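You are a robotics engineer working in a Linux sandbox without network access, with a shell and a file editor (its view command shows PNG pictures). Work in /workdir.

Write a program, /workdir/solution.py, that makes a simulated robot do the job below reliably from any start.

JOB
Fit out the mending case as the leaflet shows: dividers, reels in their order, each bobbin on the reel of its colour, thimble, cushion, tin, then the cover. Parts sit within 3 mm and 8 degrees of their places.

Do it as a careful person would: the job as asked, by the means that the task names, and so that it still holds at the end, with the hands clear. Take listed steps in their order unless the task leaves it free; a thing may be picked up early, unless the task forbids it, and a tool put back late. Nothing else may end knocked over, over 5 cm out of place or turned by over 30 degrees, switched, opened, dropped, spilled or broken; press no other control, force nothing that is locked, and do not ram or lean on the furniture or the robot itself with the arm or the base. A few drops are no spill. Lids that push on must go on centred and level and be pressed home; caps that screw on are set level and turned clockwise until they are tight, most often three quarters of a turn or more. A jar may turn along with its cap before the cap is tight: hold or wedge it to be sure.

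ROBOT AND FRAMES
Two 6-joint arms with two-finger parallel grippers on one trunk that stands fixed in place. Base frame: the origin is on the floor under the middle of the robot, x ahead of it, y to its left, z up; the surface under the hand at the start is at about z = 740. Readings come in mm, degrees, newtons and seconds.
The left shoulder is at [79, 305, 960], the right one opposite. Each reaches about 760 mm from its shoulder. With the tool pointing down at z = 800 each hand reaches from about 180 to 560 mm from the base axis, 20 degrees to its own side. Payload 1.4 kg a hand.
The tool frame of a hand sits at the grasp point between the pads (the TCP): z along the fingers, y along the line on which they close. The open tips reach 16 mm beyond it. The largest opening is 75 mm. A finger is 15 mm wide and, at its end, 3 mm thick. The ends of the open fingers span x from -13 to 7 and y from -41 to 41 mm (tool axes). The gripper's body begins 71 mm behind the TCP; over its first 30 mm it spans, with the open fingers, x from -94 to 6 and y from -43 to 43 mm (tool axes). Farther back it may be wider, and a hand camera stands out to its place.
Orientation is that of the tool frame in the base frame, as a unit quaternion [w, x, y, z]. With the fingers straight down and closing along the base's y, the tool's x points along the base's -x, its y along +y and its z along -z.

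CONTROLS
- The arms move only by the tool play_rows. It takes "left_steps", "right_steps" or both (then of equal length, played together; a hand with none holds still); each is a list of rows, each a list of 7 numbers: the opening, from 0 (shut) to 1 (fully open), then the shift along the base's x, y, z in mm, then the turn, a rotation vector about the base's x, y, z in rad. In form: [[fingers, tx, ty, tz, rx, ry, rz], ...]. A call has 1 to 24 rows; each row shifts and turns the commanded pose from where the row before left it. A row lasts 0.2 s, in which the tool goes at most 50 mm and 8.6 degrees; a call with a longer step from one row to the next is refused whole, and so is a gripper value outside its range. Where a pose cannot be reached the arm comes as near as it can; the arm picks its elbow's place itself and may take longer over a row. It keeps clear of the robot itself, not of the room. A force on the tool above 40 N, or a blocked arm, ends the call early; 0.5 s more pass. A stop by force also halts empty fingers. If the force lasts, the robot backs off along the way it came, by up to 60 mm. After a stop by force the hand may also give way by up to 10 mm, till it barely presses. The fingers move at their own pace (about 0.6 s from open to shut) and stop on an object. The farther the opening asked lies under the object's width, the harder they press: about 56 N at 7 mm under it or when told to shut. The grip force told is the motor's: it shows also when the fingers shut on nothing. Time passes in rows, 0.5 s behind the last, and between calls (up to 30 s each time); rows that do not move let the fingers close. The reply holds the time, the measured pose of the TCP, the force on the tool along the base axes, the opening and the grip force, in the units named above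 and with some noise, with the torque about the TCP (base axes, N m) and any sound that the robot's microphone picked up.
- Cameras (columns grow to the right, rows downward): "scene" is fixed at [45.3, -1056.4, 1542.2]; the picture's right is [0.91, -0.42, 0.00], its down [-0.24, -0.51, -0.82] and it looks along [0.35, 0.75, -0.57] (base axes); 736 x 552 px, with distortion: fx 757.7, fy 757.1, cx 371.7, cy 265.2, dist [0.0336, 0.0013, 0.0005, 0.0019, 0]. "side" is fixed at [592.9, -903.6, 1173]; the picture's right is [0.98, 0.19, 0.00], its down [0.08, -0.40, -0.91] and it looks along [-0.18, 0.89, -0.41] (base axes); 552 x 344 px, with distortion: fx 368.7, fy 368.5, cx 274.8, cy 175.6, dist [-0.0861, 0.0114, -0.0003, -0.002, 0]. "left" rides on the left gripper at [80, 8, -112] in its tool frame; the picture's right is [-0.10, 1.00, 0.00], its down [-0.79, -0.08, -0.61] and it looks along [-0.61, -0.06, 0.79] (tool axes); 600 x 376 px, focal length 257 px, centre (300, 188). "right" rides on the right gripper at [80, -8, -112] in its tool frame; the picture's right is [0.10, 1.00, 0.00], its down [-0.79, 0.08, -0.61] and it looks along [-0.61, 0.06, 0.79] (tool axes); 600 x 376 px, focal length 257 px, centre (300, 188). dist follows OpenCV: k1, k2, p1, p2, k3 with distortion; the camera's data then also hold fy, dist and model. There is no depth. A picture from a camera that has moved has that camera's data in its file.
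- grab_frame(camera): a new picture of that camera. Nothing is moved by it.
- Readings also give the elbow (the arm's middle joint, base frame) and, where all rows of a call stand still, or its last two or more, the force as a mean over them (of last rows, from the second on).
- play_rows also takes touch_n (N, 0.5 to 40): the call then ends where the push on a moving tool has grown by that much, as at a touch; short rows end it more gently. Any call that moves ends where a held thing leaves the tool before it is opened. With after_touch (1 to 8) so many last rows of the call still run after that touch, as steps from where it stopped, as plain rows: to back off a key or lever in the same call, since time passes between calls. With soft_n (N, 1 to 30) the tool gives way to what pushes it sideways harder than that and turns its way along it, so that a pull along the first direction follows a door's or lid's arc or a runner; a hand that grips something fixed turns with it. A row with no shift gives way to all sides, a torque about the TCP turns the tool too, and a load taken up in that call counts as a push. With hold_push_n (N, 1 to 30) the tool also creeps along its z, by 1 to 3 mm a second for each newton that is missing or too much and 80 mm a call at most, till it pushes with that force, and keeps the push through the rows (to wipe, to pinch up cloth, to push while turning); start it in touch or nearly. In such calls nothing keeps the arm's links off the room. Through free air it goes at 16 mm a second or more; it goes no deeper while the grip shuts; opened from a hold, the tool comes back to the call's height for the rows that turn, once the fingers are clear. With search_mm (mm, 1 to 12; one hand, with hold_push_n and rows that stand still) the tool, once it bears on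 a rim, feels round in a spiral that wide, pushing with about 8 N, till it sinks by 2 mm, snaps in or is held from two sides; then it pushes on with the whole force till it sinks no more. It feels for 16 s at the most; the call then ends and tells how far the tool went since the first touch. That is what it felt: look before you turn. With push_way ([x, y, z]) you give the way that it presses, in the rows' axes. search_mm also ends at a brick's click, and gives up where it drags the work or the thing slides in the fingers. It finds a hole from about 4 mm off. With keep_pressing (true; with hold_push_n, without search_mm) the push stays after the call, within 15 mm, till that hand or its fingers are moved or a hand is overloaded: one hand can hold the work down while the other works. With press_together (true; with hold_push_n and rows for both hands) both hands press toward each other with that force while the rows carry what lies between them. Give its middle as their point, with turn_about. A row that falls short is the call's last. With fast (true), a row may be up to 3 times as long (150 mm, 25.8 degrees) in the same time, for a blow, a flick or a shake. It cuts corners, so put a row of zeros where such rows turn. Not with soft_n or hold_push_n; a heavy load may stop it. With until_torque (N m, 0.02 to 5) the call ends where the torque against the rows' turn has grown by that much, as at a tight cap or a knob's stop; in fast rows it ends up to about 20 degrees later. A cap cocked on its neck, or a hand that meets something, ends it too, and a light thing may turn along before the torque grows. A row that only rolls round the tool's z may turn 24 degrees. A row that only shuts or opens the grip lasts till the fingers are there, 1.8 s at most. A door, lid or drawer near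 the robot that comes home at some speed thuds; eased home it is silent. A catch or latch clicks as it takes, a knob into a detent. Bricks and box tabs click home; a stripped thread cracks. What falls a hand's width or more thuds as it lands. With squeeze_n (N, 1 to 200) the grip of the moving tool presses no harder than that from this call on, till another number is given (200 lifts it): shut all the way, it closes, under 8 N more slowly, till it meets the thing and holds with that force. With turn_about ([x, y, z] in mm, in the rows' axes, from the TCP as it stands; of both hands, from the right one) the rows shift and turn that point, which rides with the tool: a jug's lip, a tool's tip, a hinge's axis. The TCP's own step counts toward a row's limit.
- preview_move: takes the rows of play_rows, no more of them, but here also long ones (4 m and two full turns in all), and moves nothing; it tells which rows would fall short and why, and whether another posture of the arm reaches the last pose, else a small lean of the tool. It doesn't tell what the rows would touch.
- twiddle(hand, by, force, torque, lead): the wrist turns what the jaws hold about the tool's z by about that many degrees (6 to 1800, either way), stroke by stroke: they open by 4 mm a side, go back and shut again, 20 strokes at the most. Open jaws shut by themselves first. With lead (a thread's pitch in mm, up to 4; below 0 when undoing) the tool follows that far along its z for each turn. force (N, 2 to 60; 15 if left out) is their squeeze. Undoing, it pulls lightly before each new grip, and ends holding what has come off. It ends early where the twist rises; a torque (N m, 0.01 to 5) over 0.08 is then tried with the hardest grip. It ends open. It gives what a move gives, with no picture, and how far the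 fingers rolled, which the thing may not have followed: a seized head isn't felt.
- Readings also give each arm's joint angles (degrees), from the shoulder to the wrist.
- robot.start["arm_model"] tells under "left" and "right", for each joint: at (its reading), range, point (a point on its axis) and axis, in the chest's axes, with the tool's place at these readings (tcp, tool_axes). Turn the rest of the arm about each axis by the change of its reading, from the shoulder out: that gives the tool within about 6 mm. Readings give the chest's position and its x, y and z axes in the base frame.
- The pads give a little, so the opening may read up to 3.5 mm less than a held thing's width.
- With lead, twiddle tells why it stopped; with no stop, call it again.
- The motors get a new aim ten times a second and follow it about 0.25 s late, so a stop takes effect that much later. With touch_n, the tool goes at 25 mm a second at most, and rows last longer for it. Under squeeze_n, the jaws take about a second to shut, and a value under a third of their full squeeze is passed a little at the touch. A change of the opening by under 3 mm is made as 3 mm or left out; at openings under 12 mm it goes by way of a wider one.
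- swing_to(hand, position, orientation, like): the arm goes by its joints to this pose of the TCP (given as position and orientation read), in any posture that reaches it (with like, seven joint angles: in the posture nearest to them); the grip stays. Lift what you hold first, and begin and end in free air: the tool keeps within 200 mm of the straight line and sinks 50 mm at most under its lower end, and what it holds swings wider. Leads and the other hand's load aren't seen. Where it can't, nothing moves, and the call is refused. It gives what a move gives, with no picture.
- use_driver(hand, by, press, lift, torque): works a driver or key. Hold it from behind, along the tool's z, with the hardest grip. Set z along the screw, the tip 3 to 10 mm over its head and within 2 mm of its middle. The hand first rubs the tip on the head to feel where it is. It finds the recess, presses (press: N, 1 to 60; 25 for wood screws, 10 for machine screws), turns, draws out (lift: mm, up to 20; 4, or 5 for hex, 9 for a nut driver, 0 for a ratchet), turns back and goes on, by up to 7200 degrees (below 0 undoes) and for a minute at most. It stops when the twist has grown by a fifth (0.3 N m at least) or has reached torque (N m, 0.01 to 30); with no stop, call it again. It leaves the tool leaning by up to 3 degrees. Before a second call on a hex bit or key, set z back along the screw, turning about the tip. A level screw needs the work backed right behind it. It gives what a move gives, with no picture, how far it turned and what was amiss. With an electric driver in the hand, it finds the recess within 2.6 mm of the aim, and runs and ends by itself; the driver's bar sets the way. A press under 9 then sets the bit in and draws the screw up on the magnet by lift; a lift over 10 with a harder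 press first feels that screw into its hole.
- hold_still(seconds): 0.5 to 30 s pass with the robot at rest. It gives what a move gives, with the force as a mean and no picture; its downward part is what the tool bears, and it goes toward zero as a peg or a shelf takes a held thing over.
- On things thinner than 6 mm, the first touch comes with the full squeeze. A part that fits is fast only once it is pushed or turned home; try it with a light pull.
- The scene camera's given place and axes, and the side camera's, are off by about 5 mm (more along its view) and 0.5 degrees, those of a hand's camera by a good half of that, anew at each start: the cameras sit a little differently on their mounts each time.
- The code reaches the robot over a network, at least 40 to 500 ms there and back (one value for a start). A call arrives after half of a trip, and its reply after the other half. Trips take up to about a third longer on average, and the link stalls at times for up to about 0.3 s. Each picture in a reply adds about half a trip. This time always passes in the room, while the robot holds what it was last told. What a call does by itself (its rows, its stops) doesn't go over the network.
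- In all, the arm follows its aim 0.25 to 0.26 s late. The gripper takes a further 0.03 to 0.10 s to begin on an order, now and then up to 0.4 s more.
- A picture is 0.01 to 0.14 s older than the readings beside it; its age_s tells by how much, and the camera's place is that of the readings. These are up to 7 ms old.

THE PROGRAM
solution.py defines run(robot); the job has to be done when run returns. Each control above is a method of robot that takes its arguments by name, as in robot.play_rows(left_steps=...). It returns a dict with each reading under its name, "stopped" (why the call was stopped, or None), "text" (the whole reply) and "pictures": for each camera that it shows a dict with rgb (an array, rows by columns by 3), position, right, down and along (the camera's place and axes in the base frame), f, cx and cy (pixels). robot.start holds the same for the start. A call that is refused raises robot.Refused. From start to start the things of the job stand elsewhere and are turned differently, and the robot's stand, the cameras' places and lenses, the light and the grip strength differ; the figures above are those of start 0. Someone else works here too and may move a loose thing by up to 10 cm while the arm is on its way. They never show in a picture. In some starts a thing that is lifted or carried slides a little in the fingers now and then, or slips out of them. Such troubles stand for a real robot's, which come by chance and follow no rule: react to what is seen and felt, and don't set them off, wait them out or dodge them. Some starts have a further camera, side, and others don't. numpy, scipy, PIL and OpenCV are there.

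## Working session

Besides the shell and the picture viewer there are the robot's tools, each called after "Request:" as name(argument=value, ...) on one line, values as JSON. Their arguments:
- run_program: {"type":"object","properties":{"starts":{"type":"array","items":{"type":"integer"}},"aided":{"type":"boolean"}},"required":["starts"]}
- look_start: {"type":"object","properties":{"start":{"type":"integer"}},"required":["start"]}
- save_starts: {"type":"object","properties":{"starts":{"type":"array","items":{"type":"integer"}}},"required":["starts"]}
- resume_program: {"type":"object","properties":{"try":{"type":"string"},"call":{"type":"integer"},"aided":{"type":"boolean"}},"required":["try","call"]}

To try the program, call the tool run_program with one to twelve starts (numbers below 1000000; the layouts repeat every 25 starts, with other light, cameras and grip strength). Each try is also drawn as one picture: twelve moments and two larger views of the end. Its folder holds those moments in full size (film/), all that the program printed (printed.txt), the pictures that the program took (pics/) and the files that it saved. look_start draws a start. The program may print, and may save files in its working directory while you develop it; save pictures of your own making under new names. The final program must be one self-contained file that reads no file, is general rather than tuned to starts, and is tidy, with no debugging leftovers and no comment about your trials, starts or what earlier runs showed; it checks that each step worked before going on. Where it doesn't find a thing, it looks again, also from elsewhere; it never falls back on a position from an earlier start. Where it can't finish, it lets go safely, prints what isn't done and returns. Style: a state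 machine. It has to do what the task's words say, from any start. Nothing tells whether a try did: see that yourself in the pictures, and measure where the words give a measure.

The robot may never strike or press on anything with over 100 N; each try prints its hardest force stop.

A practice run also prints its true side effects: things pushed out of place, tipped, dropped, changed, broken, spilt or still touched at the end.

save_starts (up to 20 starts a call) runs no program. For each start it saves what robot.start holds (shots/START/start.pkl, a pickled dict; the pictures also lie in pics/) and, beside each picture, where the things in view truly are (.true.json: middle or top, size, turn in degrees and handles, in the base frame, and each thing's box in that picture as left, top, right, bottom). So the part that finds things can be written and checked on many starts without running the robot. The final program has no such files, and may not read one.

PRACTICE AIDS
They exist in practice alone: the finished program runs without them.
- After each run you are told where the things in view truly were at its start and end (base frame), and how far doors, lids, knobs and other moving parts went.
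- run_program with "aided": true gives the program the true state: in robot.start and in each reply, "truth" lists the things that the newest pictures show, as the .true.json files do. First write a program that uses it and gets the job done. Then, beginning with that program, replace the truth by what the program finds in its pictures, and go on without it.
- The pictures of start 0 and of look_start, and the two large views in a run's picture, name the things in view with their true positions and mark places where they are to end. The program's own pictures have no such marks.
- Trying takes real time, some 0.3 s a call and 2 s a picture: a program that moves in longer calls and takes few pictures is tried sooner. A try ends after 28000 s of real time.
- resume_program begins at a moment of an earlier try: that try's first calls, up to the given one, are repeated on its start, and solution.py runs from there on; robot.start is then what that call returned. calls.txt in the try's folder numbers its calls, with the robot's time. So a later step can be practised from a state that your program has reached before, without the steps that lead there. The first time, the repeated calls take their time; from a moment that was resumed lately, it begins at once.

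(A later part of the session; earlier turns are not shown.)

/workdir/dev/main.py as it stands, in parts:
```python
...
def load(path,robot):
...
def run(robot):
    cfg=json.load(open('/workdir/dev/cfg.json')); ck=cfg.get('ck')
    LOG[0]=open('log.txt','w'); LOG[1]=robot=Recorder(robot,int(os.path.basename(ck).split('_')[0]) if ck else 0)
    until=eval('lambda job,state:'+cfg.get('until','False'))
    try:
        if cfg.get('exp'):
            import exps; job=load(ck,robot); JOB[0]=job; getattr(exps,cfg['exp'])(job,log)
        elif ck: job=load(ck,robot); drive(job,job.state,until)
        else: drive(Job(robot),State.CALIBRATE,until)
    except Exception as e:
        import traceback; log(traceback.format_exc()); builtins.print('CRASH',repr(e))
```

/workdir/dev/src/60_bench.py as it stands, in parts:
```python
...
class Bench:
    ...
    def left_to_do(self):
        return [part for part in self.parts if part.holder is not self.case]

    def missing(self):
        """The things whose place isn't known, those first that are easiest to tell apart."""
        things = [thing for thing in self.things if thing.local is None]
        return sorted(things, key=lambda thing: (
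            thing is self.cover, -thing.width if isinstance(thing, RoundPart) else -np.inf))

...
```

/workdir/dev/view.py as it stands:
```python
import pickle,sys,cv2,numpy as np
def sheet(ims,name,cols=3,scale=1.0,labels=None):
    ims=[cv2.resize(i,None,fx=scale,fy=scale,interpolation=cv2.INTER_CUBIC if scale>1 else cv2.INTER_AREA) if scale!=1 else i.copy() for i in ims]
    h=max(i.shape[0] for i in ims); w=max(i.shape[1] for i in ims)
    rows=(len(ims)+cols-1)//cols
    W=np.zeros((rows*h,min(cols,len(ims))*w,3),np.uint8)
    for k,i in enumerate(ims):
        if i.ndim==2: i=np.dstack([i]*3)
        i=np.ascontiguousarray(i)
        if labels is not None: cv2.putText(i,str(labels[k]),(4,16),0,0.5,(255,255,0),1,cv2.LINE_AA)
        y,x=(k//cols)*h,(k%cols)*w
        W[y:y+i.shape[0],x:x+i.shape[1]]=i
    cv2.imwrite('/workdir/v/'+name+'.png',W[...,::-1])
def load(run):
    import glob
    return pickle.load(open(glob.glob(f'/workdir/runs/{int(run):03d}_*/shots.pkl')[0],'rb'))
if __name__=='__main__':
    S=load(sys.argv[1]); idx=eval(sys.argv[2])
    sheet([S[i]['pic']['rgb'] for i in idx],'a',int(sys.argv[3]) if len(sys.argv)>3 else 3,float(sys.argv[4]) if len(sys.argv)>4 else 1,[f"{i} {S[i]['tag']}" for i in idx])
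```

```bash
cd /workdir/dev; cat src/47_things.py
```

```text
# ---------------------------------------------------------------- finding and following things

NEAR, WIDE, UPRIGHT = (6, 3, 2), (16, 10, 6, 3, 2), np.eye(4)
PINCH, HOVER = np.array([1.0, 0.0, 12.0]), 25.0
SLIDES_IN_HAND = np.array([(0, 0, 0), (0, 0, -5), (0, 0, -8), (4, 0, 0), (-4, 0, 0)])


def pinches(places, tilts, lowest):
    """Tool poses that pinch at the places (x, y, z, yaw), with the tips no lower than that."""
    x, y, z, yaw, tilt = np.array([(*place, tilt) for place in places for tilt in tilts]).T
    z = np.maximum(z, lowest + 4 * np.cos(np.radians(tilt)) + 5 * np.abs(np.sin(np.radians(tilt))))
    grips = pointing_down(np.c_[x, y, z], yaw, tilt) @ pose(-PINCH)
    return grips[clearance(grips, BODY_POINTS, [Solid.box(*around_middle(500, 500), (-99, 0))]) > 3]


class Thing:
    """Something on the table or in a holder: the rack, the case or a hand.

    Its pose is None for as long as its place isn't known, and rest is how it lies on its spot of
    the table. A hand that looks from low down is far out, where its own height is less sure; that
    may call for another spread.
    """

    model, solids, rest, spread_from_low_down = None, (), UPRIGHT, None
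    spread, least_support, least_count = (0.3, 0.3, 3, 6, 6, 1), 0.6, 30

    def __init__(self, name):
        self.name, self.holder, self.local = name, None, None

    @property
    def pose(self):
        if self.holder is None:
            return self.local
        return None if self.holder.pose is None else self.holder.pose @ self.local

    def put(self, frame, holder=None):
        self.holder, self.local = holder, frame if holder is None else inv(holder.pose) @ frame

    @property
    def toppled(self):
        return lean_of(self.rest) > 45

    def levelled(self):
        return levelled(self.pose @ inv(self.rest)) @ self.rest

    def shape(self):
        return [] if self.pose is None else placed(self.solids, self.pose)

    def fit(self, picture, guess, others, reaches, spread=None, pivot=np.eye(4)):
        return Fit(picture, self.model, guess, spread or self.spread, reaches, others, pivot)

    def sound(self, fit, picture, others):
        """Whether the fit is good enough to be believed."""
        return fit.support > self.least_support and fit.count > self.least_count

    def follow(self, picture, others):
        """Measure it anew where it was, if it is still there."""
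        guesses, spread = [self.pose if self.holder else self.levelled()], self.spread
        if self.spread_from_low_down and unit(picture.eye - self.pose[:3, 3])[2] < 0.67:
            guesses, spread = [*guesses, self.pose], self.spread_from_low_down
        for reaches in (NEAR, WIDE):
            fit = max((self.fit(picture, guess, others, reaches, spread) for guess in guesses),
                      key=lambda fit: fit.support)
            plain = fit.support > 0.8 and fit.count > self.least_count
            if plain or self.sound(fit, picture, others):
                self.put(fit.pose, self.holder)
                return fit
        return None

    def best_views(self, pictures, frame, others):
        """The pictures, those first that would show it best at the frame."""
        corners = apply(frame, np.concatenate([solid.corners for solid in self.solids]))
        return sorted(pictures, key=lambda picture: norm(picture.eye - frame[:3, 3])
                      / (picture.pick(picture.open_view(others), corners).mean() + 0.01) ** 2)

    def find(self, pictures, others):
        """Look for it all over the pictures."""
        fits = []
        for guess in self.guesses(pictures, others):
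            for picture in self.best_views(pictures, guess, others)[:3]:
                fit = self.fit(picture, guess, others, WIDE)
                if self.sound(fit, picture, others):
                    fits.append(fit)
        best = max(fits, key=lambda fit: fit.merit, default=None)
        self.put(best and best.pose)
        return best

    def find_again(self, pictures, others):
        return self.find(pictures, others)


class Holder(Thing):
    """A thing in which dividers stand; they count among its edges."""

    bare = None

    def __init__(self, name, dividers):
        super().__init__(name)
        self.dividers = dividers

    @property
    def model(self):
        model = self.bare
        for part in self.dividers:
            model = model.joined(part.model, part.local) if part.holder is self else model
        return model


class Case(Holder):
    bare = CASE
    solids = [Solid.box(*around_middle(131, 75), (0, FLOOR)),
              *(Solid.box((-126, 126), (side * 64, side * 70), (0, RIM)) for side in (-1, 1)),
              *(Solid.box((side * 120, side * 126), (-70, 70), (0, RIM)) for side in (-1, 1)),
              *(Solid.round(3, (0, SPINDLE_TOP), (x, 33)) for x in SPINDLES),
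              Solid.round(11, (0, 20), (-90, -33)), Solid.round(6.5, (0, 34), (-90, -33)),
              Solid.round(24.7, (0, 15), (-30, -33)), Solid.round(21.2, (0, 15), (30, -33))]
    spread, least_support, least_count = (1, 1, 3, 6, 6, 3), 0.5, 50
    half_size, width, opening, release, squeeze = (131, 75), 6.0, 24.0, 20.0, 200
    grips = pinches([*itertools.product(SPINDLES, (-67, 67), [0], (0, 180)),
                     *itertools.product((-123, 123), (-33, 33), [0], (-90, 90))],
                    (-15, 0, 15, 30, 45), 18)

    def guesses(self, pictures, others):
        return either_way(find_rectangles(top_view(pictures, wood_map, 16, others), 133, 78))

    def fit_roughly(self, picture, guess=None):
        """Its fit in a picture whose pose may be some degrees off, or None."""
        guess = self.pose if guess is None else guess
        fit = self.fit(picture, guess, (), (20, 12, 8, 4, 2), (3, 3, 4, 15, 15, 10))
        return fit if self.sound(fit, picture, ()) and fit.support > 0.68 else None


class Rack(Holder):
    bare, solids = RACK, [Solid.box((-101, 101), (-141, 21), (0, RACK_PLATE + 6))]
    least_support, least_count = 0.55, 50

    def __init__(self, name, dividers):
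        super().__init__(name, dividers)
        for k, part in enumerate(dividers):
            part.holder, part.local = self, pose((0, -k * RACK_PITCH, RACK_PLATE))

    def guesses(self, pictures, others):
        middles = find_rectangles(top_view(pictures, wood_map, 8, others), 102, 82)
        return [middle @ pose(60 * EY) for middle in either_way(middles)]


class Leaflet(Thing):
    solids = [Solid([(x, y, z) for x, z in ((-3, 0), (149, 268), (230, 0)) for y in (-218, 218)])]

    def find(self, pictures, others):
        view = top_view(pictures, paper_map, 0, others) * (GRID[..., 0] > 500)
        strips = find_rectangles(view, 9, 213, 1, np.arange(-15, 15.1, 1.5), open_behind=True)
        if strips:
            self.put(strips[0] @ pose(-9 * EX))
        return bool(strips)


class Part(Thing):
    """A thing that goes into the case.

    seat is its place there, and entry how far over that it begins to engage. turns are the ways
    round that it may be taken; contacts are the points that must line up; offsets (x, y, yaw) are
    tried one after the other when it catches; nudge and press are how far it is pushed beyond its
    entry and its seat. After a fall it may lie in one of its topplings, for which it has a second
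    model and other grips.
    """

    turns, topplings = standing(0, 0, np.array([0, 180]), 0), ()
    squeeze, nudge, press, steepest_seating, least_support_in_hand = 200, 8.0, 1.5, 31, 0.4
    offsets = ((0, 0, 0), (0, 0, 0), (-1.5, 0, 0), (1.5, 0, 0), (0, 1.5, 0), (0, -1.5, 0))
    tries_per_grip = 3

    def __init__(self, name, seat, entry):
        super().__init__(name)
        self.seat, self.entry = seat, entry

    @property
    def lying(self):
        return bool(self.toppled and self.holder is None)

    @property
    def model(self):
        return self.models[round(lean_of(self.rest) / 90) if self.lying else 0]

    def fit(self, picture, guess, others, reaches, *leeway):
        if self.lying:
            leeway = (0.2, 0.2, 6, 6, 6, 0.7), inv(self.rest)
        return super().fit(picture, guess, others, reaches, *leeway)

    def find_again(self, pictures, others):
        """It may have toppled since it was lost; two pictures have to show it so."""
        fit = self.find(pictures, others)
        if not self.topplings or fit and fit.support > 0.8:
            return fit
        finds = [(fit.merit, UPRIGHT, fit)] if fit else []
        for rest, guess in self.toppled_guesses(pictures, others):
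            first, second, *_ = self.best_views(pictures, guess, others)
            self.rest = rest
            fit = self.fit(first, guess, others, WIDE)
            if self.sound(fit, first, others):
                again = self.fit(second, fit.pose, others, NEAR)
                if self.sound(again, second, others) and fit.support + again.support > 1.3:
                    finds.append(((fit.merit + again.merit) / 2, rest, fit))
        _, self.rest, best = max(finds, key=lambda find: find[0], default=(0, UPRIGHT, None))
        self.put(best and best.pose)
        return best

    def turn_to(self, frame):
        """Take the frame for its pose, from which it differs only by one of its turns."""
        if self.toppled:
            self.rest = self.rest @ inv(self.pose) @ frame
        self.put(frame, self.holder)

    def come_to_rest(self):
        """Let it rest on the table in the way that is nearest to how it was held."""
        self.rest = min((UPRIGHT, *self.topplings), key=lambda rest: lean_of(self.pose @ inv(rest)))
        self.put(self.levelled())

    def settings(self):
        """Ways to set it down while it is toppled, each with its cost."""
        return [(500, rest) for rest in self.topplings if abs(rest - self.rest)[2, 2] < 0.5]

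    @property
    def opening(self):
        return self.width + 20

    @property
    def release(self):
        """The opening that lets go of it, which the compartments limit."""
        return min(self.width + 10, 47)

    @property
    def approach(self):
        """The height over its seat at which it is brought."""
        return self.entry + HOVER

    def too_steep(self, grips):
        """By how much the grips are tilted more than is good for seating it."""
        return np.maximum(tilt_of(grips) - self.steepest_seating, 0)

    @staticmethod
    def awkwardness(grips):
        """A slight tilt is best; nearly level fingers are the last resort."""
        return 0.5 * np.abs(tilt_of(grips) - 14) + 8 * np.maximum(tilt_of(grips) - 76, 0)

    def way_in(self):
        """Its poses in its seat's frame, from just over its entry until it is pressed home."""
        heights = (self.entry + 5, *np.arange(self.entry - self.nudge, 3, -13), -self.press)
        return pose(np.outer(heights, EZ))

    def follow_in_hand(self, picture, others):
        """Measure how it lies between the pads, where it can slide and swivel."""
        grip = inv(self.local)
        pivot = pose(apply(grip, PINCH), turn(EZ, bearing(grip[:3, 1]) - 90))
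        guesses = self.pose @ pose(SLIDES_IN_HAND @ pivot[:3, :3].T)
        fit, *slid = (self.fit(picture, guess, others, (8, 4, 2), self.spread_in_hand, pivot)
                      for guess in guesses)
        slid = max(slid, key=lambda other: other.support)
        fit = slid if slid.support > max(0.6, fit.support + 0.25) else fit
        if fit.support > self.least_support_in_hand:
            self.put(fit.pose, self.holder)

    def sits(self, picture, others):
        """Whether the picture shows it in its seat."""
        fit = self.fit(picture, self.pose, others, NEAR, self.spread_in_seat)
        off = inv(self.pose) @ fit.pose
        return (self.sound(fit, picture, others) and lean_of(off) < 5
                and norm(apply(off, self.contacts) - self.contacts, axis=1).max() < 2.8)


class Divider(Part):
    """It runs along its x, away from the camera, and may swivel in the pads when it catches."""

    thickness, least_count, tries_per_grip = 4.0, 12, 1
    topplings = [*pose(thickness / 2 * EZ, turn(EX, (90, -90))) @ pose(-DIVIDER_HEIGHT / 2 * EZ)]
    spread, spread_in_hand = (0.3, 0.3, 3, 5, 5, 2), (0.3, 0.7, 1, 2, 2, 2.5)
    spread_in_seat = (0.1, 3, 0.1, 0.5, 0.3, 3)
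    offsets = ((0, 0, 0), (0, 0, 0), (-1.5, 0, 0), (1.5, 0, 0))

    def __init__(self, name, models, half_length, held_at, seat):
        super().__init__(name, seat, RIM - FLOOR)
        self.models, self.half_size = models, (half_length, 8)
        self.solids = [Solid.box(*around_middle(half_length, 2), (0, DIVIDER_HEIGHT))]
        self.contacts = np.outer((-half_length, half_length), EX)
        self.grips = pinches([(held_at[0], 0, 0, 0)], range(-15, 31, 5), held_at[1])
        self.offered = pinches([(held_at[0], 0, 0, 0)], [10], held_at[1])[0]
        places = itertools.product(held_at[0] + np.array([-15, 27, 68]), [0], [0], (0, 180))
        by_edges = pinches(places, (0, 15, 30, 45), -0.5)
        self.toppled_grips = np.concatenate(inv(self.topplings)[:, None] @ by_edges)

    @property
    def width(self):
        return DIVIDER_HEIGHT if self.toppled else self.thickness

    def leaves_room(self, grips):
        """Whether a hand with each of these grips leaves room for another with the offered one."""
        hand = placed([*hand_solids(self.opening), *WRIST_BODY], self.offered)
        return clearance(grips, hand_points(self.opening), hand) > 4

    def way_in(self):
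        """The far end goes in first, is slid against the wall, and stays lower so as not to jam."""
        x, far, near = np.transpose([(-2.2, 29, 38), (-2.2, 18, 27), (1, 18, 27), (0.8, 12, 15),
                                     (0, -6.5, -4)])
        pitch = np.degrees((near - far) / (2 * self.half_size[0]))
        return pose(np.outer(x, EX) + np.outer((far + near) / 2, EZ), turn(EY, pitch))

    def guesses(self, pictures, others):
        view = top_view(pictures, wood_map, DIVIDER_HEIGHT / 2, others)
        return find_rectangles(view, self.half_size[0], 6, yaws=range(-90, 90, 3))

    def toppled_guesses(self, pictures, others):
        return [(rest, spot @ rest) for spot in self.guesses(pictures, others)
                for rest in self.topplings]

    def sits(self, picture, others):
        """An end that stands proud shows only from the side."""
        return abs(apply(inv(self.pose), picture.eye)[1]) > 60 and super().sits(picture, others)


class Cover(Part):
    solids = [Solid.box(*around_middle(130, 74.5), (0, COVER_HEIGHT)),
              Solid.round(13, (COVER_HEIGHT, KNOB_TOP))]
    spread, least_support, least_count = (0.3, 0.3, 3, 8, 8, 2), 0.57, 20
    least_support_in_hand = 0.55
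    half_size, width, approach = (130, 74.5), 26.0, SPINDLE_TOP - FLOOR + 18
    nudge, press, steepest_seating = 15.0, 8.0, 26
    spread_in_hand, spread_in_seat = (0.4, 0.5, 3, 2, 0.4, 1), (1, 1, 0.5, 1, 1, 2)
    contacts = np.array(list(itertools.product((-128, 128), (-72, 72), [0])))
    grips = np.concatenate([
        pinches([(0, 0, z, yaw) for yaw in range(0, 180, 10)], tilts, 0) @ pose(deeper * EZ)
        for z, tilts, deeper in ((77, (*range(10, 71, 5), 73, 76), 4), (80, [79], 1))])
    offsets = ((0, 0, 0), (0, 0, 1), (0, 0, -1), (0, 0, 0), (2.5, 0, 0), (-2.5, 0, 0),
               (0, 0, 0), (0, 2.5, 0), (0, -2.5, 0), (0, 0, 0), (0, 0, 2), (0, 0, -2))

    @property
    def model(self):
        return COVER if self.holder else COVER_BY_ITS_KNOB

    def contrast(self, pictures, frames, others):
        """How much greener the pictures are inside its outline than outside, for each frame."""
        contrast = np.zeros(len(frames))
        for picture in pictures:
            tint = np.where(picture.open_view(others), picture.tint(1.5), np.nan)
            for k, frame in enumerate(frames):
                edges = COVER.edges_seen_from(apply(inv(frame), picture.eye))
                inner, outer = (picture.pick(tint, apply(frame, edges[:, 0] + way * edges[:, 2]))
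                                for way in (7, -7))
                contrast[k] += np.nansum((inner - outer) * (np.abs(inner - outer) < 0.11))
        return contrast

    def guesses(self, pictures, others):
        knobs = top_view(pictures, knob_map, KNOB_TOP - 8, others)
        for cell in peaks(knobs - 0.01, 4, 30):
            frames = standing(*GRID[cell][:2], np.arange(0, 180, 2))
            contrast = self.contrast(pictures, frames, others)
            if contrast.max() > 1.2 * len(pictures) ** 0.6:
                yield frames[np.argmax(contrast)]

    def fit(self, picture, guess, others, reaches, *leeway):
        return super().fit(picture.tinted(), guess, others, (reaches[0] + 6, 10, 7, 5, 5), *leeway)


class RoundPart(Part):
    """A part that stands on a round foot; looks are the colours of its top and up its side."""

    spread, least_support, least_count = (0.2, 0.2, 0.01, 6, 6, 0.7), 0.5, 8
    spread_in_hand, spread_in_seat = (0.3, 1, 0.01, 2, 1, 1.5), (1.5, 1.5, 0.01, 1.5, 1.5, 1.5)
    spread_from_low_down, squeeze = (0.2, 0.2, 0.01, 3, 3, 3), 25
    turns = standing(0, 0, np.arange(0, 360, 15), 0)
    contacts = np.zeros((1, 3))

    def __init__(self, name, kind, top_colour, side_colours, place):
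        super().__init__(name, pose(place), kind.entry)
        self.models, radius, height = kind.models, kind.radius, kind.height
        self.half_size, self.width = (radius, radius), 2 * radius
        self.solids = [Solid.round(radius + 0.3, (0, height))]
        self.grips = pinches([(0, 0, kind.held_at, 0)], (*range(5, 51, 5), 53, 54.5, 57), 2.5)
        self.topplings = [pose((-height / 2, 0, radius), turn(EY, 90)),
                          pose(height * EZ, turn(EY, 180))][:len(kind.models) - 1]
        self.toppled_grips = pointing_down(height / 2 * EZ, 0, range(-180, 180, 5)) @ pose(-PINCH)
        self.looks = [(top_colour, True, 0.55 * radius, (height,), range(0, 360, 60)),
                      (top_colour, False, radius + 5, (height,), range(100, 261, 40)),
                      (top_colour, False, radius + 6, (0,), range(-80, 81, 40)),
                      *((colour, True, 0.95 * radius, heights, (-35, 0, 35))
                        for colour, heights in side_colours)]

    def settings(self):
        """A quarter turn nearer to upright is best; it may lean a little, and drops into place."""
        nearer = self.topplings[0] if lean_of(self.rest) > 135 else UPRIGHT
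        leanings = {lean: pose(rotation=turn(EY, lean)) @ nearer for lean in range(-24, 25, 8)}
        return [*super().settings(), *(
            (0.1 * lean ** 2, shifted(frame, -apply(frame, self.solids[0].corners).min(0) * EZ))
            for lean, frame in leanings.items())]

    def likeness(self, picture, places, others):
        """How well its colours are met at each of the places, and how well these are seen."""
        toward = unit((picture.eye - places) * (1, 1, 0))
        open_view = picture.open_view(others)
        slant = norm((picture.eye - places)[:, :2], axis=1) / (picture.eye[2] - places[:, 2])
        score, seen = 1.0, np.clip(slant / 0.1 - 1.5, 0, 1) * (slant < 2.4)
        for colour, wanted, radius, heights, angles in self.looks:
            points = np.array([places + radius * toward @ turn(EZ, angle) + z * EZ
                               for z in heights for angle in angles])
            shown = picture.pick(open_view, points)
            met = shown & (picture.pick(picture.colours[colour], points) == wanted)
            score, seen = score * met.sum(0) / np.maximum(shown.sum(0), 1), seen * shown.mean(0)
        return score, seen

    def guesses(self, pictures, others):
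        total = np.zeros((2, *GRID.shape[:2]))
        for picture in pictures:
            near = norm(GRID - picture.eye, axis=2) < 480
            near[near] = picture.pick(picture.open_view(others), GRID[near])
            score, seen = self.likeness(picture, GRID[near], others)
            total[:, near] += score * seen, seen
        return [pose(GRID[cell]) for cell in peaks(total[0] / (total[1] + 0.4) - 0.2, 2, 20)]

    def toppled_guesses(self, pictures, others):
        view = top_view(pictures, contrast_map, self.width / 2, others)
        near, around = (cv2.GaussianBlur(view, (0, 0), k * self.width / CELL) for k in (0.45, 0.9))
        for cell in peaks(near - 1.1 * around, 4, 30):
            for x, y, _ in GRID[cell] + [(0, 0, 0), *(0.35 * self.width * ring_directions(5))]:
                for rest, yaws in zip(self.topplings, (range(0, 360, 30), [0])):
                    yield from ((rest, standing(x, y, yaw) @ rest) for yaw in yaws)

    def sound(self, fit, picture, others):
        score, seen = self.likeness(picture, fit.pose[None, :3, 3], others)
        alike = self.toppled or score[0] > 0.3 or seen[0] < 0.2
        return alike and super().sound(fit, picture, others)


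class Thimble(RoundPart):
    """It is smooth and swivels in the pads when it catches."""

    squeeze, tries_per_grip = 200, 1


class Cushion(RoundPart):
    """It is wide enough to show how far it has swivelled in the pads."""

    spread_in_hand = (0.3, 4, 0.01, 2, 1, 1.5)


def parts_by_the_leaflet():
    """The parts in the order in which they go in, each with its place in the case."""
    kind = collections.namedtuple("Kind", "models radius height held_at entry")
    reel = kind(REEL, 14.3, 38, 22, 54)
    threads = [*zip(("red", "blue", "green", "black"), SPINDLES)]
    return [
        Divider("long divider", LONG_DIVIDER, 119.7, (0, 9), pose(FLOOR * EZ)),
        *(Divider(f"short divider {k}", SHORT_DIVIDER, 63.7, (-27, 11), standing(x, 0, 90, FLOOR))
          for k, x in enumerate((-60, 0, 60), 1)),
        *(RoundPart(f"{colour} reel", reel, "white", [(colour, (8, 16, 24))], (x, 33, FLOOR))
          for colour, x in threads),
        *(RoundPart(f"{colour} bobbin",
                    kind(BLACK_BOBBIN if colour == "black" else BOBBIN, 10.3, 12, 6, 16),
                    colour, [(colour, (5,))], (x, 33, FLOOR + 38)) for colour, x in threads),
        Thimble("thimble", kind(THIMBLE, 9, 23, 12, 14), "shiny", [("steel", (4, 10))],
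                (-90, -33, 20)),
        Cushion("cushion", kind(CUSHION, 20.5, 36, 17, 7), "pink", [("wood", (5, 11))],
                (-30, -33, FLOOR)),
        RoundPart("tin", kind(TIN, 17, 46, 28, 7), "shiny", [("yellow", (3, 6, 31.5))],
                  (30, -33, FLOOR)),
        Cover("cover", pose(FLOOR * EZ), RIM - FLOOR)]
```

```bash
cd /workdir/dev; cat src/50_arm.py src/35_hand.py src/00_head.py; cat exps.py | tail -50
```

```text
# ---------------------------------------------------------------- the arms

ROWS_PER_CALL, ROW_SHIFT, ROW_TURN, ROW_BEND = 24, 46.0, 8.0, 6.0


class Setback(Exception):
    """A step did not go as planned."""


class Link:
    """The robot, with its newest readings."""

    def __init__(self, robot):
        self.robot, self.readings = robot, robot.start

    def call(self, control, **arguments):
        try:
            self.readings = getattr(self.robot, control)(**arguments)
        except self.robot.Refused as refusal:
            raise Setback(f"{control} was refused: {refusal}") from refusal
        return self.readings


class Arm:
    """An arm with its gripper and camera.

    Poses are true ones unless they are called readings; aim is the reading that was last asked for.
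    """

    def __init__(self, link, side):
        self.link, self.side = link, side
        self.sign = 1 if side == "left" else -1
        self.kinematics = Kinematics(self.sign)
        self.aim, self.opening, self.load, self.grey = self.reading, FULL_OPENING, None, None
        self.rest = pointing_down((250, 450 * self.sign, 950), 35 * self.sign)
        view = link.readings["pictures"][side]
        axes = Rotation.from_matrix(np.transpose([view["right"], view["down"], view["along"]]))
        self.mount = inv(self.reading) @ pose(view["position"], axes.as_matrix())

    def sensed(self, name):
        return np.array(self.link.readings[f"{self.side}_{name}"], float)

    @property
    def reading(self):
        w, x, y, z = self.sensed("orientation")
        return pose(self.sensed("position"), Rotation.from_quat([x, y, z, w]).as_matrix())

    @property
    def pose(self):
        return self.kinematics.truth_for(self.reading)

    @property
    def width(self):
        return float(self.sensed("width"))

    def reach_to(self, points):
        return norm((points - self.kinematics.shoulder)[..., :2], axis=-1)

    def snap(self):
        self.link.call("hold_still", seconds=0.5)
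        return self.link.robot.grab_frame(camera=self.side)["pictures"][self.side]

    def find_fingers(self, least_support):
        """Set the camera's place on the hand by where it sees the open fingers."""
        view = self.snap()
        picture = Picture(view, self.mount, np.median(view["rgb"][60:150], (0, 1)), [])
        fits = [Fit(picture, finger_outline(), guess, (0.2, 0.2, 0.2, 8, 8, 8), (14, 8, 4, 2, 2))
                for guess in pose(np.array([*itertools.product((-7, 0, 7), repeat=3)]))]
        best = max(fits, key=lambda fit: fit.support)
        if best.support > least_support:
            self.mount = inv(best.pose) @ self.mount
        return best.support > least_support

    def look(self):
        view = self.snap()
        tool, (joints, _) = self.pose, self.kinematics.inverse(self.reading)
        if self.grey is None:
            self.grey = table_grey(Picture(view, tool @ self.mount, 1.0, []))
        hand = placed(hand_solids(self.width), tool)
        return Picture(view, tool @ self.mount, self.grey, hand, joints)

    def play(self, steps, **options):
        """Play steps, each a turn in degrees and a shift."""
        rows = [[self.opening / FULL_OPENING, *step[3:].tolist(), *np.radians(step[:3]).tolist()]
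                for step in np.atleast_2d(steps)]
        for first in range(0, len(rows), ROWS_PER_CALL):
            options[f"{self.side}_steps"] = rows[first:first + ROWS_PER_CALL]
            stopped = self.link.call("play_rows", **options)["stopped"]
            if stopped:
                self.aim = self.reading
                raise Setback(f"the {self.side} hand was stopped: {stopped}")

    def follow(self, readings):
        if self.kinematics.inverse(readings[-1])[1] > LONGEST_STRETCH - 1:
            raise Setback(f"the {self.side} hand does not reach that far")
        readings = np.concatenate([[self.aim], readings])
        self.play(difference(readings[:-1], readings[1:]))
        self.aim = readings[-1]

    def glide(self, target, step=30.0):
        """Go straight to the target, in steps no longer than that."""
        start = self.kinematics.truth_for(self.aim)
        way = difference(start, target)
        count = int(max(norm(way[3:]) / step, norm(way[:3]) / ROW_TURN * 1.1)) + 1
        self.follow(self.kinematics.reading_for(straight(start, target, count)))

    def allow_for_lag(self, share):
        """Take that share of how far the tool trails its aim in free air as there to stay."""
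        self.aim = self.aim @ from_twist(share * to_twist(inv(self.aim) @ self.reading))

    def settle(self, target, points, allowed, tries):
        """Go to the target until the joints' friction leaves these tool points near enough."""
        self.glide(target, 12)
        for _ in range(tries):
            off = (apply(self.pose, points) - apply(target, points)) * (1, 1, 0.6)
            if norm(off, axis=1).max() > allowed:
                self.allow_for_lag(0.5)
                self.glide(target, 12)

    def set_jaws(self, opening, **options):
        self.opening = float(np.clip(opening, 0, FULL_OPENING))
        self.play(np.zeros(6), **options)

    def room(self, tools, obstacles):
        """How much room the hand and its load have at each of these poses."""
        points = [hand_points(max(self.opening, self.width))]
        if self.load:
            points += [apply(self.load.local, solid.surface(10)) for solid in self.load.solids]
        return clearance(tools, np.concatenate(points), obstacles)

    def inward(self, tool):
        return unit((self.kinematics.shoulder - tool[..., :3, 3]) * (1, 1, 0))

    def raised(self, tool, rise):
        """The pose so much higher, and nearer to the shoulder where the reach demands it."""
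        poses = shifted(tool, rise * EZ + np.outer(np.arange(0, rise + 4, 3), self.inward(tool)))
        return poses[np.argmax(np.minimum(self.kinematics.slack(poses), 0))]

    def arc(self, start, end):
        """The readings on the way from one pose to another with every joint turning evenly."""
        ends = self.kinematics.reading_for(np.array([start, end]))
        (first, last), _ = self.kinematics.inverse(ends)
        for count in itertools.count(int(abs(last[2] - first[2]) / ROW_BEND) + 1):
            path = self.kinematics.forward(np.linspace(first, last, count + 1))
            steps = difference(path[:-1], path[1:])
            if (norm(steps[:, 3:], axis=1).max() < ROW_SHIFT
                    and norm(steps[:, :3], axis=1).max() < ROW_TURN):
                return path[1:]

    def ways(self, start, end):
        """Paths of readings from one pose to another: low ones, higher ones, then detours."""
        rises = sorted(itertools.product(range(0, 151, 30), repeat=2), key=sum)
        detours = np.array([*(shifted(tool, 60 * EZ + pull * self.inward(tool))
                              for pull in (120, 240) for tool in (start, *straight(start, end, 2))),
                            pointing_down((330, 230 * self.sign, 940), 0, 10)])
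        detours = detours[self.kinematics.slack(detours) > 0, None]
        for detour, (first, last) in [*itertools.product([[]], rises),
                                      *itertools.product(detours, ((60, 60), (150, 150)))]:
            stops = [self.raised(start, first), *detour, self.raised(end, last)]
            legs = [self.arc(*pair) for pair in itertools.pairwise(stops)]
            if first:
                legs.insert(0, self.kinematics.reading_for(straight(start, stops[0], first // 30)))
            if last:
                legs.append(self.kinematics.reading_for(straight(stops[-1], end, last // 30)))
            yield np.concatenate(legs)

    def route(self, target, obstacles):
        """The first way to the target that keeps clear of the obstacles."""
        start = self.kinematics.truth_for(self.aim)
        ends = np.array([start, target])
        room_at_ends = self.room(ends, obstacles)

        def free(tools, enough):
            away = norm(tools[:, None, :3, 3] - ends[:, :3, 3], axis=2)
            needed = (room_at_ends - 1.5 + 0.25 * np.maximum(away - 50, 0)).min(1)
            return (self.room(tools, obstacles) >= np.minimum(needed, enough)).all()

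        for enough in (22, 10):
            for path in self.ways(start, target):
                tools = np.concatenate([[start], self.kinematics.truth_for(path)])
                steps = (straight(a, b, 3) for a, b in itertools.pairwise(tools))
                if free(tools, enough) and all(free(step, enough) for step in steps):
                    return path
        raise Setback(f"the {self.side} hand has no free way")

    def travel(self, target, obstacles):
        self.follow(self.route(target, obstacles))
        self.allow_for_lag(0.25)

    def viewpoint(self, point, obstacles, swivel=0.0, tilt=0.0, distance=260.0):
        """The pose nearest to the wished one that shows the point above the fingertips."""
        wishes = np.array(list(itertools.product(range(-30, 31, 15), range(-10, 46, 5),
                                                 range(0, 301, 20))))
        wishes = wishes[np.argsort(np.abs(wishes - (0, tilt, 0)) @ (0.7, 1, 0.3), kind="stable")]
        yaws = bearing(point - self.kinematics.shoulder) + swivel + wishes[:, 0]
        ahead = self.mount[:3, 3] + np.outer(distance + wishes[:, 2], turn(EY, -15) @ EZ)
        tools = pointing_down(point, yaws, wishes[:, 1]) @ pose(-ahead)
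        for tool in tools[self.kinematics.slack(tools) > 6]:
            if self.room(tool, obstacles)[0] > 20:
                return tool
        raise Setback(f"the {self.side} hand has nowhere to look from")
# ---------------------------------------------------------------- the hand, in its tool frame

FULL_OPENING, FINGERTIP = 75.0, 16.0
FINGER_SECTIONS = ((16, -6, 3), (0, -21, 5), (-30, -46, 15), (-55, -95, 29), (-72, -95, 29))
FINGERS = [[Solid([(x, side * y, z) for z, back, thickness in sections
                   for x in (back, 7.5) for y in (0, thickness)])
            for sections in (FINGER_SECTIONS[:3], FINGER_SECTIONS[2:])] for side in (-1, 1)]
PALM = Solid.box((-96, 12), (-58, 58), (-105, -55))
WRIST_BODY = [Solid.round(36, (-135, -100), (-44, 0)), Solid.round(84, (-205, -130), (-44, 0)),
              Solid.round(50, (-280, -205), (-44, 0)),
              Solid.box((-10, 80), (-14, 14), (-130, -114)),
              Solid.box((-11, 11), (-22, 22), (-21, 2)).at(pose((80, 0, -112), turn(EY, -37.7)))]
FINGER_POINTS = [np.concatenate([tip.surface(5), root.surface(11)]) for tip, root in FINGERS]
BODY_POINTS = np.concatenate([solid.surface(18) for solid in (PALM, *WRIST_BODY)])


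def hand_solids(opening):
    return [PALM] + [solid.at(pose(side * opening / 2 * EY))
                     for side, finger in zip((-1, 1), FINGERS) for solid in finger]


def hand_points(opening):
    return np.concatenate([BODY_POINTS, *(finger + side * opening / 2 * EY
                                          for side, finger in zip((-1, 1), FINGER_POINTS))])


def finger_outline():
    """The edges of the open fingers as the hand's own camera sees them."""
    outer = ((10, 2.37), (5, 3.28), (0, 4.2), (-10, 5.78), (-20, 9.21), (-30, 13.56),
             (-40, 17.7), (-50, 21.82))
    inner = ((8, -13.59), (3, -18.11), (-4, -22.8), (-12, -27.78), (-20, -32.86), (-30, -39.21))
    edges = []
    for side in (-1, 1):
        pad = np.array([1.8, side * FULL_OPENING / 2, -1.5])
        for corners, inward, step in (
                ([(6, side * y, z) for z, y in outer], -side * EY, 2.1),
                ([(x, 0, z) for z, x in inner], EX, 2.1),
                ([(6, side * y, 12.95) for y in (0.8, 2.0)], -EZ, 0.4)):
            edges += [line(pad + a, pad + b, inward, -BRIGHT, (-EZ,), step)
                      for a, b in itertools.pairwise(corners)]
    return Model(edges)
"""Fit out the mending case as its leaflet shows."""
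import collections
import copy
import enum
import functools
import itertools

import cv2
import numpy as np
from numpy.linalg import inv, norm
from scipy.optimize import least_squares
from scipy.spatial import ConvexHull
from scipy.spatial.transform import Rotation
    _,arm,part,_,_,seat,_=job.move
    job.go(arm,job.holding_at(shifted(seat,part.approach*EZ)))
    for k in range(3): true_joints(job,arm,log,f'still{k}')
    arm.glide(shifted(arm.pose,10*EZ)); true_joints(job,arm,log,'up')
    arm.glide(shifted(arm.pose,-10*EZ)); true_joints(job,arm,log,'down')
def elbow2(job,log):
    _,arm,part,_,_,seat,_=job.move
    far=arm.kinematics.truth_for(arm.aim); far=arm.raised(far,30); near=job.holding_at(shifted(seat,part.approach*EZ))
    arm.glide(far,10)
    def arc(a,b,count):
        ends=arm.kinematics.reading_for(np.array([a,b])); (first,last),_=arm.kinematics.inverse(ends)
        log('per row',((last-first)/count).round(1))
        return arm.kinematics.forward(np.linspace(first,last,count+1))[1:]
    for count in (5,6,8,11):
        arm.follow(arc(far,near,count)); true_joints(job,arm,log,f'near{count}'); true_joints(job,arm,log,f'   again')
        arm.follow(arc(near,far,count)); true_joints(job,arm,log,f'far{count}'); true_joints(job,arm,log,f'   again')

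def views_of(job,arm,place,tag,log,views=((0,10,260),(-35,15,280),(35,15,280),(0,30,220),(60,5,200),(-60,5,200))):
    out=[]
    for v in views:
        try: p=job.look_at(arm,place,*v); out.append(job.link.robot.n)
        except Setback as e: log('no view',e)
    log('VIEWS',tag,out)
def topple(job,log):
    import main
    b=job.bench; N={p.name:p for p in b.parts}; TN={'tin':'button tin','cushion':'pin cushion'}
    def locate(part,arm):
        job.look_at(arm,part.pose[:2,3],0,10,260); T=job.link.robot.truth
        T=[t for t in T if t['name']==TN.get(part.name,part.name.replace(' reel',' cotton reel'))]; log('TRUTH',part.name,T,'EST',apply(part.pose,part.solids[0].corners.mean(0)).round(1),lean_of(part.pose),bearing(part.pose[:3,2]))
    for name,steps in json.load(open('/workdir/dev/cfg.json'))['parts']:
        part=N[name]
        for k in range(steps):
            nxt=part.topplings[k]; spots,cost=b.free_spots(part,range(0,360,30),()); moves=[]
            for arm in b.arms:
                costs=cost+np.abs(arm.reach_to(spots[:,:3,3])-400); best=np.argsort(costs)[:96]
                for lean in range(-16,17,8):
                    f=pose(rotation=turn(EY,lean))@nxt; f=shifted(f,-apply(f,part.solids[0].corners).min(0)*EZ)
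                    moves.append(b.cheapest_move(arm,part,spots[best]@f,costs[best]+.1*lean**2,State.SET_DOWN))
            m=job.move=cheapest(moves)
            if not m: log('NOMOVE',name); break
            log('MOVE',name,m.arm.side,round(m.cost),m.target[:3,3].round(),round(lean_of(m.target)),tilt_of(m.source@m.grip).round(),tilt_of(m.target@m.grip).round())
            job.state=State.PICK; job.measure_load=lambda a,p:job.feel_load(a)
            try: job.pick(); job.set_down(); ok=True
            except Setback as e:
                log('SETBACK',e); ok=False; job.recover()
                if part.local is None: part.rest=nxt; part.put(job.last_seen.pop(part))
            del job.measure_load
            locate(part,m.arm); views_of(job,m.arm,part.pose[:2,3],f'{name} {k}',log)
            job.state=State.PLAN; main.save(job,f'{job.link.robot.n}_TOPPLED.pk')
            if not ok: break
```

```bash
cd /workdir/dev; python - <<'E'
s=open('main.py').read()
s=s.replace("""cfg=json.load(open('/workdir/dev/cfg.json')); ck=cfg.get('ck')""","""cfg=json.load(open('/workdir/dev/cfg.json')); cfg=cfg.get(os.getcwd().split('start')[-1],cfg); ck=cfg.get('ck')""")
open('main.py','w').write(s)
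import json
json.dump({"50":{"ck":"/workdir/runs/038_start50/ck/122_SEARCH.pk","until":"(state==State.PLAN and not any(p.toppled for p in job.bench.parts) and not job.bench.missing()) or sum(job.setbacks.values())>6"},
"53":{"ck":"/workdir/runs/038_start53/ck/411_SEARCH.pk","until":"(state==State.PLAN and len(job.bench.left_to_do())<12) or sum(job.setbacks.values())>6"}},open('cfg.json','w'))
E
ls ../runs/038_start50/ck | sort -n | tr '\n' ' '; echo; ls ../runs/038_start53/ck | sort -n | tr '\n' ' '; cat lib.py | head -20; grep -v "fit " ../runs/038_start53/log.txt | sed -n 1,200p | cut -c1-170 | tail -40
```

```text
0_CALIBRATE.pk 48_SEARCH.pk 103_PICK.pk 103_PLAN.pk 119_SET_DOWN.pk 120_RECOVER.pk 122_PLAN.pk 122_SEARCH.pk 295_PLAN.pk 295_RECOVER.pk 295_SEARCH.pk 469_PLAN.pk 469_RECOVER.pk 469_SEARCH.pk 643_PLAN.pk 643_RECOVER.pk 643_SEARCH.pk 817_PLAN.pk 817_RECOVER.pk 817_SEARCH.pk 991_PLAN.pk 991_RECOVER.pk 991_SEARCH.pk 1165_PLAN.pk 1165_RECOVER.pk 1165_SEARCH.pk 1339_PLAN.pk 1339_RECOVER.pk 1339_SEARCH.pk 1513_PLAN.pk 1513_RECOVER.pk 1513_SEARCH.pk 1687_RECOVER.pk 
0_CALIBRATE.pk 48_SEARCH.pk 159_PICK.pk 159_PLAN.pk 173_SET_DOWN.pk 183_PICK.pk 183_PLAN.pk 198_SET_DOWN.pk 208_PICK.pk 208_PLAN.pk 222_SET_DOWN.pk 232_PICK.pk 232_PLAN.pk 246_SET_DOWN.pk 256_PICK.pk 256_PLAN.pk 269_SET_DOWN.pk 279_PLAN.pk 279_PULL_CASE.pk 303_PLAN.pk 303_PULL_CASE.pk 320_PICK.pk 320_PLAN.pk 333_SEAT.pk 348_RECOVER.pk 349_PICK.pk 349_PLAN.pk 349_SET_DOWN.pk 359_PICK.pk 359_PLAN.pk 373_SEAT.pk 390_CHECK.pk 395_PICK.pk 395_PLAN.pk 408_SEAT.pk 409_RECOVER.pk 411_PLAN.pk 411_SEARCH.pk 584_PLAN.pk 584_RECOVER.pk 584_SEARCH.pk 758_PLAN.pk 758_RECOVER.pk 758_SEARCH.pk 932_PLAN.pk 932_RECOVER.pk 932_SEARCH.pk 1106_PLAN.pk 1106_RECOVER.pk 1106_SEARCH.pk 1280_PLAN.pk 1280_RECOVER.pk 1280_SEARCH.pk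 1454_PLAN.pk 1454_RECOVER.pk 1454_SEARCH.pk 1628_RECOVER.pk import glob as _g,os as _o
for _f in sorted(_g.glob('/workdir/dev/src/*.py')): exec(compile(open(_f).read(),_f,'exec'))
import pickle
from view import sheet,load
np.set_printoptions(precision=2,suppress=True,linewidth=200)
def campose(p):
    R=np.array([p['right'],p['down'],p['along']]).T
    return pose(p['position'],Rotation.from_matrix(R).as_matrix())
def overlay(pic,items,scale=2,box=None,gain=110):
    """items: (model,frame,colour[,others])"""
    if box is None: box=(0,0,*pic.size)
    x0,y0,x1,y1=[int(v) for v in box]; x0=max(x0,0); y0=max(y0,0)
    img=cv2.resize(np.clip(pic.rgb[y0:y1,x0:x1]*gain,0,255).astype(np.uint8),None,fx=scale,fy=scale,interpolation=cv2.INTER_CUBIC)
    for model,frame,col,*o in items:
        if isinstance(model,np.ndarray): P=apply(frame,model)
        else:
            e=model.edges_seen_from(apply(inv(frame),pic.eye)); P=apply(frame,e[:,0]); P=P[pic.shows(P,*o)]
        for u in (pic.project(P)-[x0,y0]+.5)*scale-.5:
            if np.abs(u).max()<1e4: cv2.circle(img,(int(u[0]*16),int(u[1]*16)),14,col,-1,cv2.LINE_AA,4)
    return img
373 STATE SEAT  t=435 cpu=58
380   sight 0.5 [-0.4  0.1 -0.   0.3  0.3  0.1] F [-1.2  2.2 -0.6] w 3.3
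386   sight 1.0 [ 0.2  0.9 -0.2 -0.8 -0.1  1.2] F [-1.5  0.9  8.4] w 3.3
386   lower True [ 0.2  0.9 -0.2 -0.8 -0.1  1.2] F [-1.5  0.9  8.4]
390 STATE CHECK  t=452 cpu=59
395 PRINT in place: long divider
395 STATE PLAN  t=458 cpu=59
395 STATE PICK short divider 1 left tilt 10 cost 63 from [443. 445.] yaw -55 to [-60.   0.] yaw 90 seat True t=458 cpu=59
404   hold short divider 1 [-0.   0.2 -0.1 -0.5  0.7  0.8] F [-1.6 -1.   0.2] w 3.0
408 STATE SEAT  t=471 cpu=59
409 PRINT SEAT: the left hand was stopped: stopped in row 9 (left hand): the held thing left the tool; the commanded pose is now the measured one
409 STATE RECOVER  t=474 cpu=60
411 STATE PLAN  t=476 cpu=60
411 STATE SEARCH  t=476 cpu=60
584 PRINT SEARCH: not found: short divider 1
584 STATE RECOVER  t=656 cpu=67
584 STATE PLAN  t=656 cpu=67
584 STATE SEARCH  t=656 cpu=67
758 PRINT SEARCH: not found: short divider 1
758 STATE RECOVER  t=839 cpu=75
758 STATE PLAN  t=839 cpu=75
758 STATE SEARCH  t=839 cpu=75
932 PRINT SEARCH: not found: short divider 1
932 STATE RECOVER  t=1023 cpu=82
932 STATE PLAN  t=1023 cpu=82
932 STATE SEARCH  t=1023 cpu=82
1106 PRINT SEARCH: not found: short divider 1
1106 STATE RECOVER  t=1207 cpu=90
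1106 STATE PLAN  t=1207 cpu=90
1106 STATE SEARCH  t=1207 cpu=90
1280 PRINT SEARCH: not found: short divider 1
1280 STATE RECOVER  t=1390 cpu=97
1280 STATE PLAN  t=1390 cpu=97
1280 STATE SEARCH  t=1390 cpu=97
1454 PRINT SEARCH: not found: short divider 1
1454 STATE RECOVER  t=1574 cpu=105
1454 STATE PLAN  t=1574 cpu=105
1454 STATE SEARCH  t=1574 cpu=105
1628 PRINT SEARCH: not found: short divider 1
1628 STATE RECOVER  t=1758 cpu=113
```

Request:
resume_program(try="038_start50", call=122)

```text
start 50: the program ran to its end; ended at 233 s after 61 calls; force stops 0; side effects: none; picture: runs/040_start50/film.png
truly, at the start (base frame, mm): mending case middle [566.0, -50.0, 771.0], turned 179.0 degrees; long divider middle [477.0, 298.0, 758.0], turned -75.0 degrees; short divider middle [361.0, 267.0, 758.0], turned -75.0 degrees; short divider middle [400.0, 278.0, 758.0], turned -75.0 degrees; short divider middle [438.0, 288.0, 758.0], turned -75.0 degrees; red cotton reel middle [512.0, -197.0, 759.0], turned -4.0 degrees; red bobbin middle [376.0, -409.0, 746.0], turned -168.0 degrees; blue cotton reel middle [404.0, -191.0, 759.0], turned -91.0 degrees; blue bobbin middle [685.0, -167.0, 746.0], turned -36.0 degrees; green cotton reel middle [616.0, -411.0, 759.0], turned -46.0 degrees; green bobbin middle [365.0, -265.0, 746.0], turned -102.0 degrees; black cotton reel middle [427.0, -440.0, 759.0], turned 178.0 degrees; black bobbin middle [532.0, -447.0, 746.0], turned 144.0 degrees; thimble middle [354.0, 16.0, 751.0], turned -10.0 degrees; pin cushion middle [514.0, -289.0, 760.0], turned 148.0 degrees; button tin middle [658.0, -272.0, 763.0], turned -113.0 degrees
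truly, at the end (base frame, mm): mending case middle [566.0, -50.0, 771.0], turned 179.0 degrees; long divider middle [477.0, 298.0, 758.0], turned -75.0 degrees; short divider middle [361.0, 267.0, 758.0], turned -75.0 degrees; short divider middle [400.0, 278.0, 758.0], turned -75.0 degrees; short divider middle [438.0, 288.0, 758.0], turned -75.0 degrees; red cotton reel middle [512.0, -197.0, 759.0], turned -4.0 degrees; red bobbin middle [376.0, -409.0, 746.0], turned -168.0 degrees; blue cotton reel middle [404.0, -191.0, 759.0], turned -91.0 degrees; blue bobbin middle [685.0, -167.0, 746.0], turned -36.0 degrees; green cotton reel middle [616.0, -411.0, 759.0], turned -46.0 degrees; green bobbin middle [365.0, -265.0, 746.0], turned -102.0 degrees; black cotton reel middle [427.0, -440.0, 759.0], turned 178.0 degrees; black bobbin middle [532.0, -447.0, 746.0], turned 144.0 degrees; thimble middle [366.0, 67.0, 751.0], turned 120.0 degrees; pin cushion middle [514.0, -289.0, 760.0], turned 148.0 degrees; button tin middle [658.0, -272.0, 763.0], turned -113.0 degrees
```

Request:
resume_program(try="038_start53", call=411)

```text
start 53: the program ran to its end; ended at 683 s after 193 calls; force stops 0; side effects: none; picture: runs/041_start53/film.png
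truly, at the start (base frame, mm): mending case middle [504.0, 145.0, 771.0], turned -88.0 degrees; long divider middle [480.0, 460.0, 758.0], turned -56.0 degrees; short divider middle [382.0, 392.0, 758.0], turned -56.0 degrees; short divider middle [414.0, 415.0, 758.0], turned -56.0 degrees; short divider middle [447.0, 437.0, 758.0], turned -56.0 degrees; red cotton reel middle [656.0, 200.0, 759.0], turned -135.0 degrees; red bobbin middle [458.0, -143.0, 746.0], turned 96.0 degrees; blue cotton reel middle [379.0, -199.0, 759.0], turned 79.0 degrees; blue bobbin middle [511.0, -181.0, 746.0], turned -49.0 degrees; green cotton reel middle [458.0, -86.0, 759.0], turned 98.0 degrees; green bobbin middle [646.0, 50.0, 746.0], turned 11.0 degrees; black cotton reel middle [350.0, 68.0, 759.0], turned -74.0 degrees; black bobbin middle [325.0, -133.0, 746.0], turned -98.0 degrees; thimble middle [389.0, 196.0, 751.0], turned -40.0 degrees; pin cushion middle [623.0, -249.0, 760.0], turned -2.0 degrees; button tin middle [341.0, 138.0, 763.0], turned 99.0 degrees
truly, at the end (base frame, mm): mending case middle [404.0, -1.0, 771.0], turned -73.0 degrees; long divider middle [404.0, -1.0, 760.0], turned -73.0 degrees; short divider middle [421.0, -59.0, 760.0], turned 17.0 degrees; short divider middle [404.0, -1.0, 760.0], turned 16.0 degrees; short divider middle [387.0, 56.0, 760.0], turned 17.0 degrees; red cotton reel middle [410.0, 94.0, 767.0], turned -149.0 degrees; red bobbin middle [559.0, -147.0, 746.0], turned 96.0 degrees; blue cotton reel middle [379.0, -199.0, 759.0], turned 79.0 degrees; blue bobbin middle [511.0, -181.0, 746.0], turned -49.0 degrees; green cotton reel middle [440.0, -207.0, 759.0], turned 83.0 degrees; green bobbin middle [646.0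, 50.0, 746.0], turned 11.0 degrees; black cotton reel middle [345.0, 293.0, 759.0], turned -29.0 degrees; black bobbin middle [325.0, -133.0, 746.0], turned -98.0 degrees; thimble middle [325.0, 235.0, 751.0], turned -40.0 degrees; pin cushion middle [623.0, -249.0, 760.0], turned -2.0 degrees; button tin middle [522.0, 313.0, 763.0], turned 129.0 degrees
```

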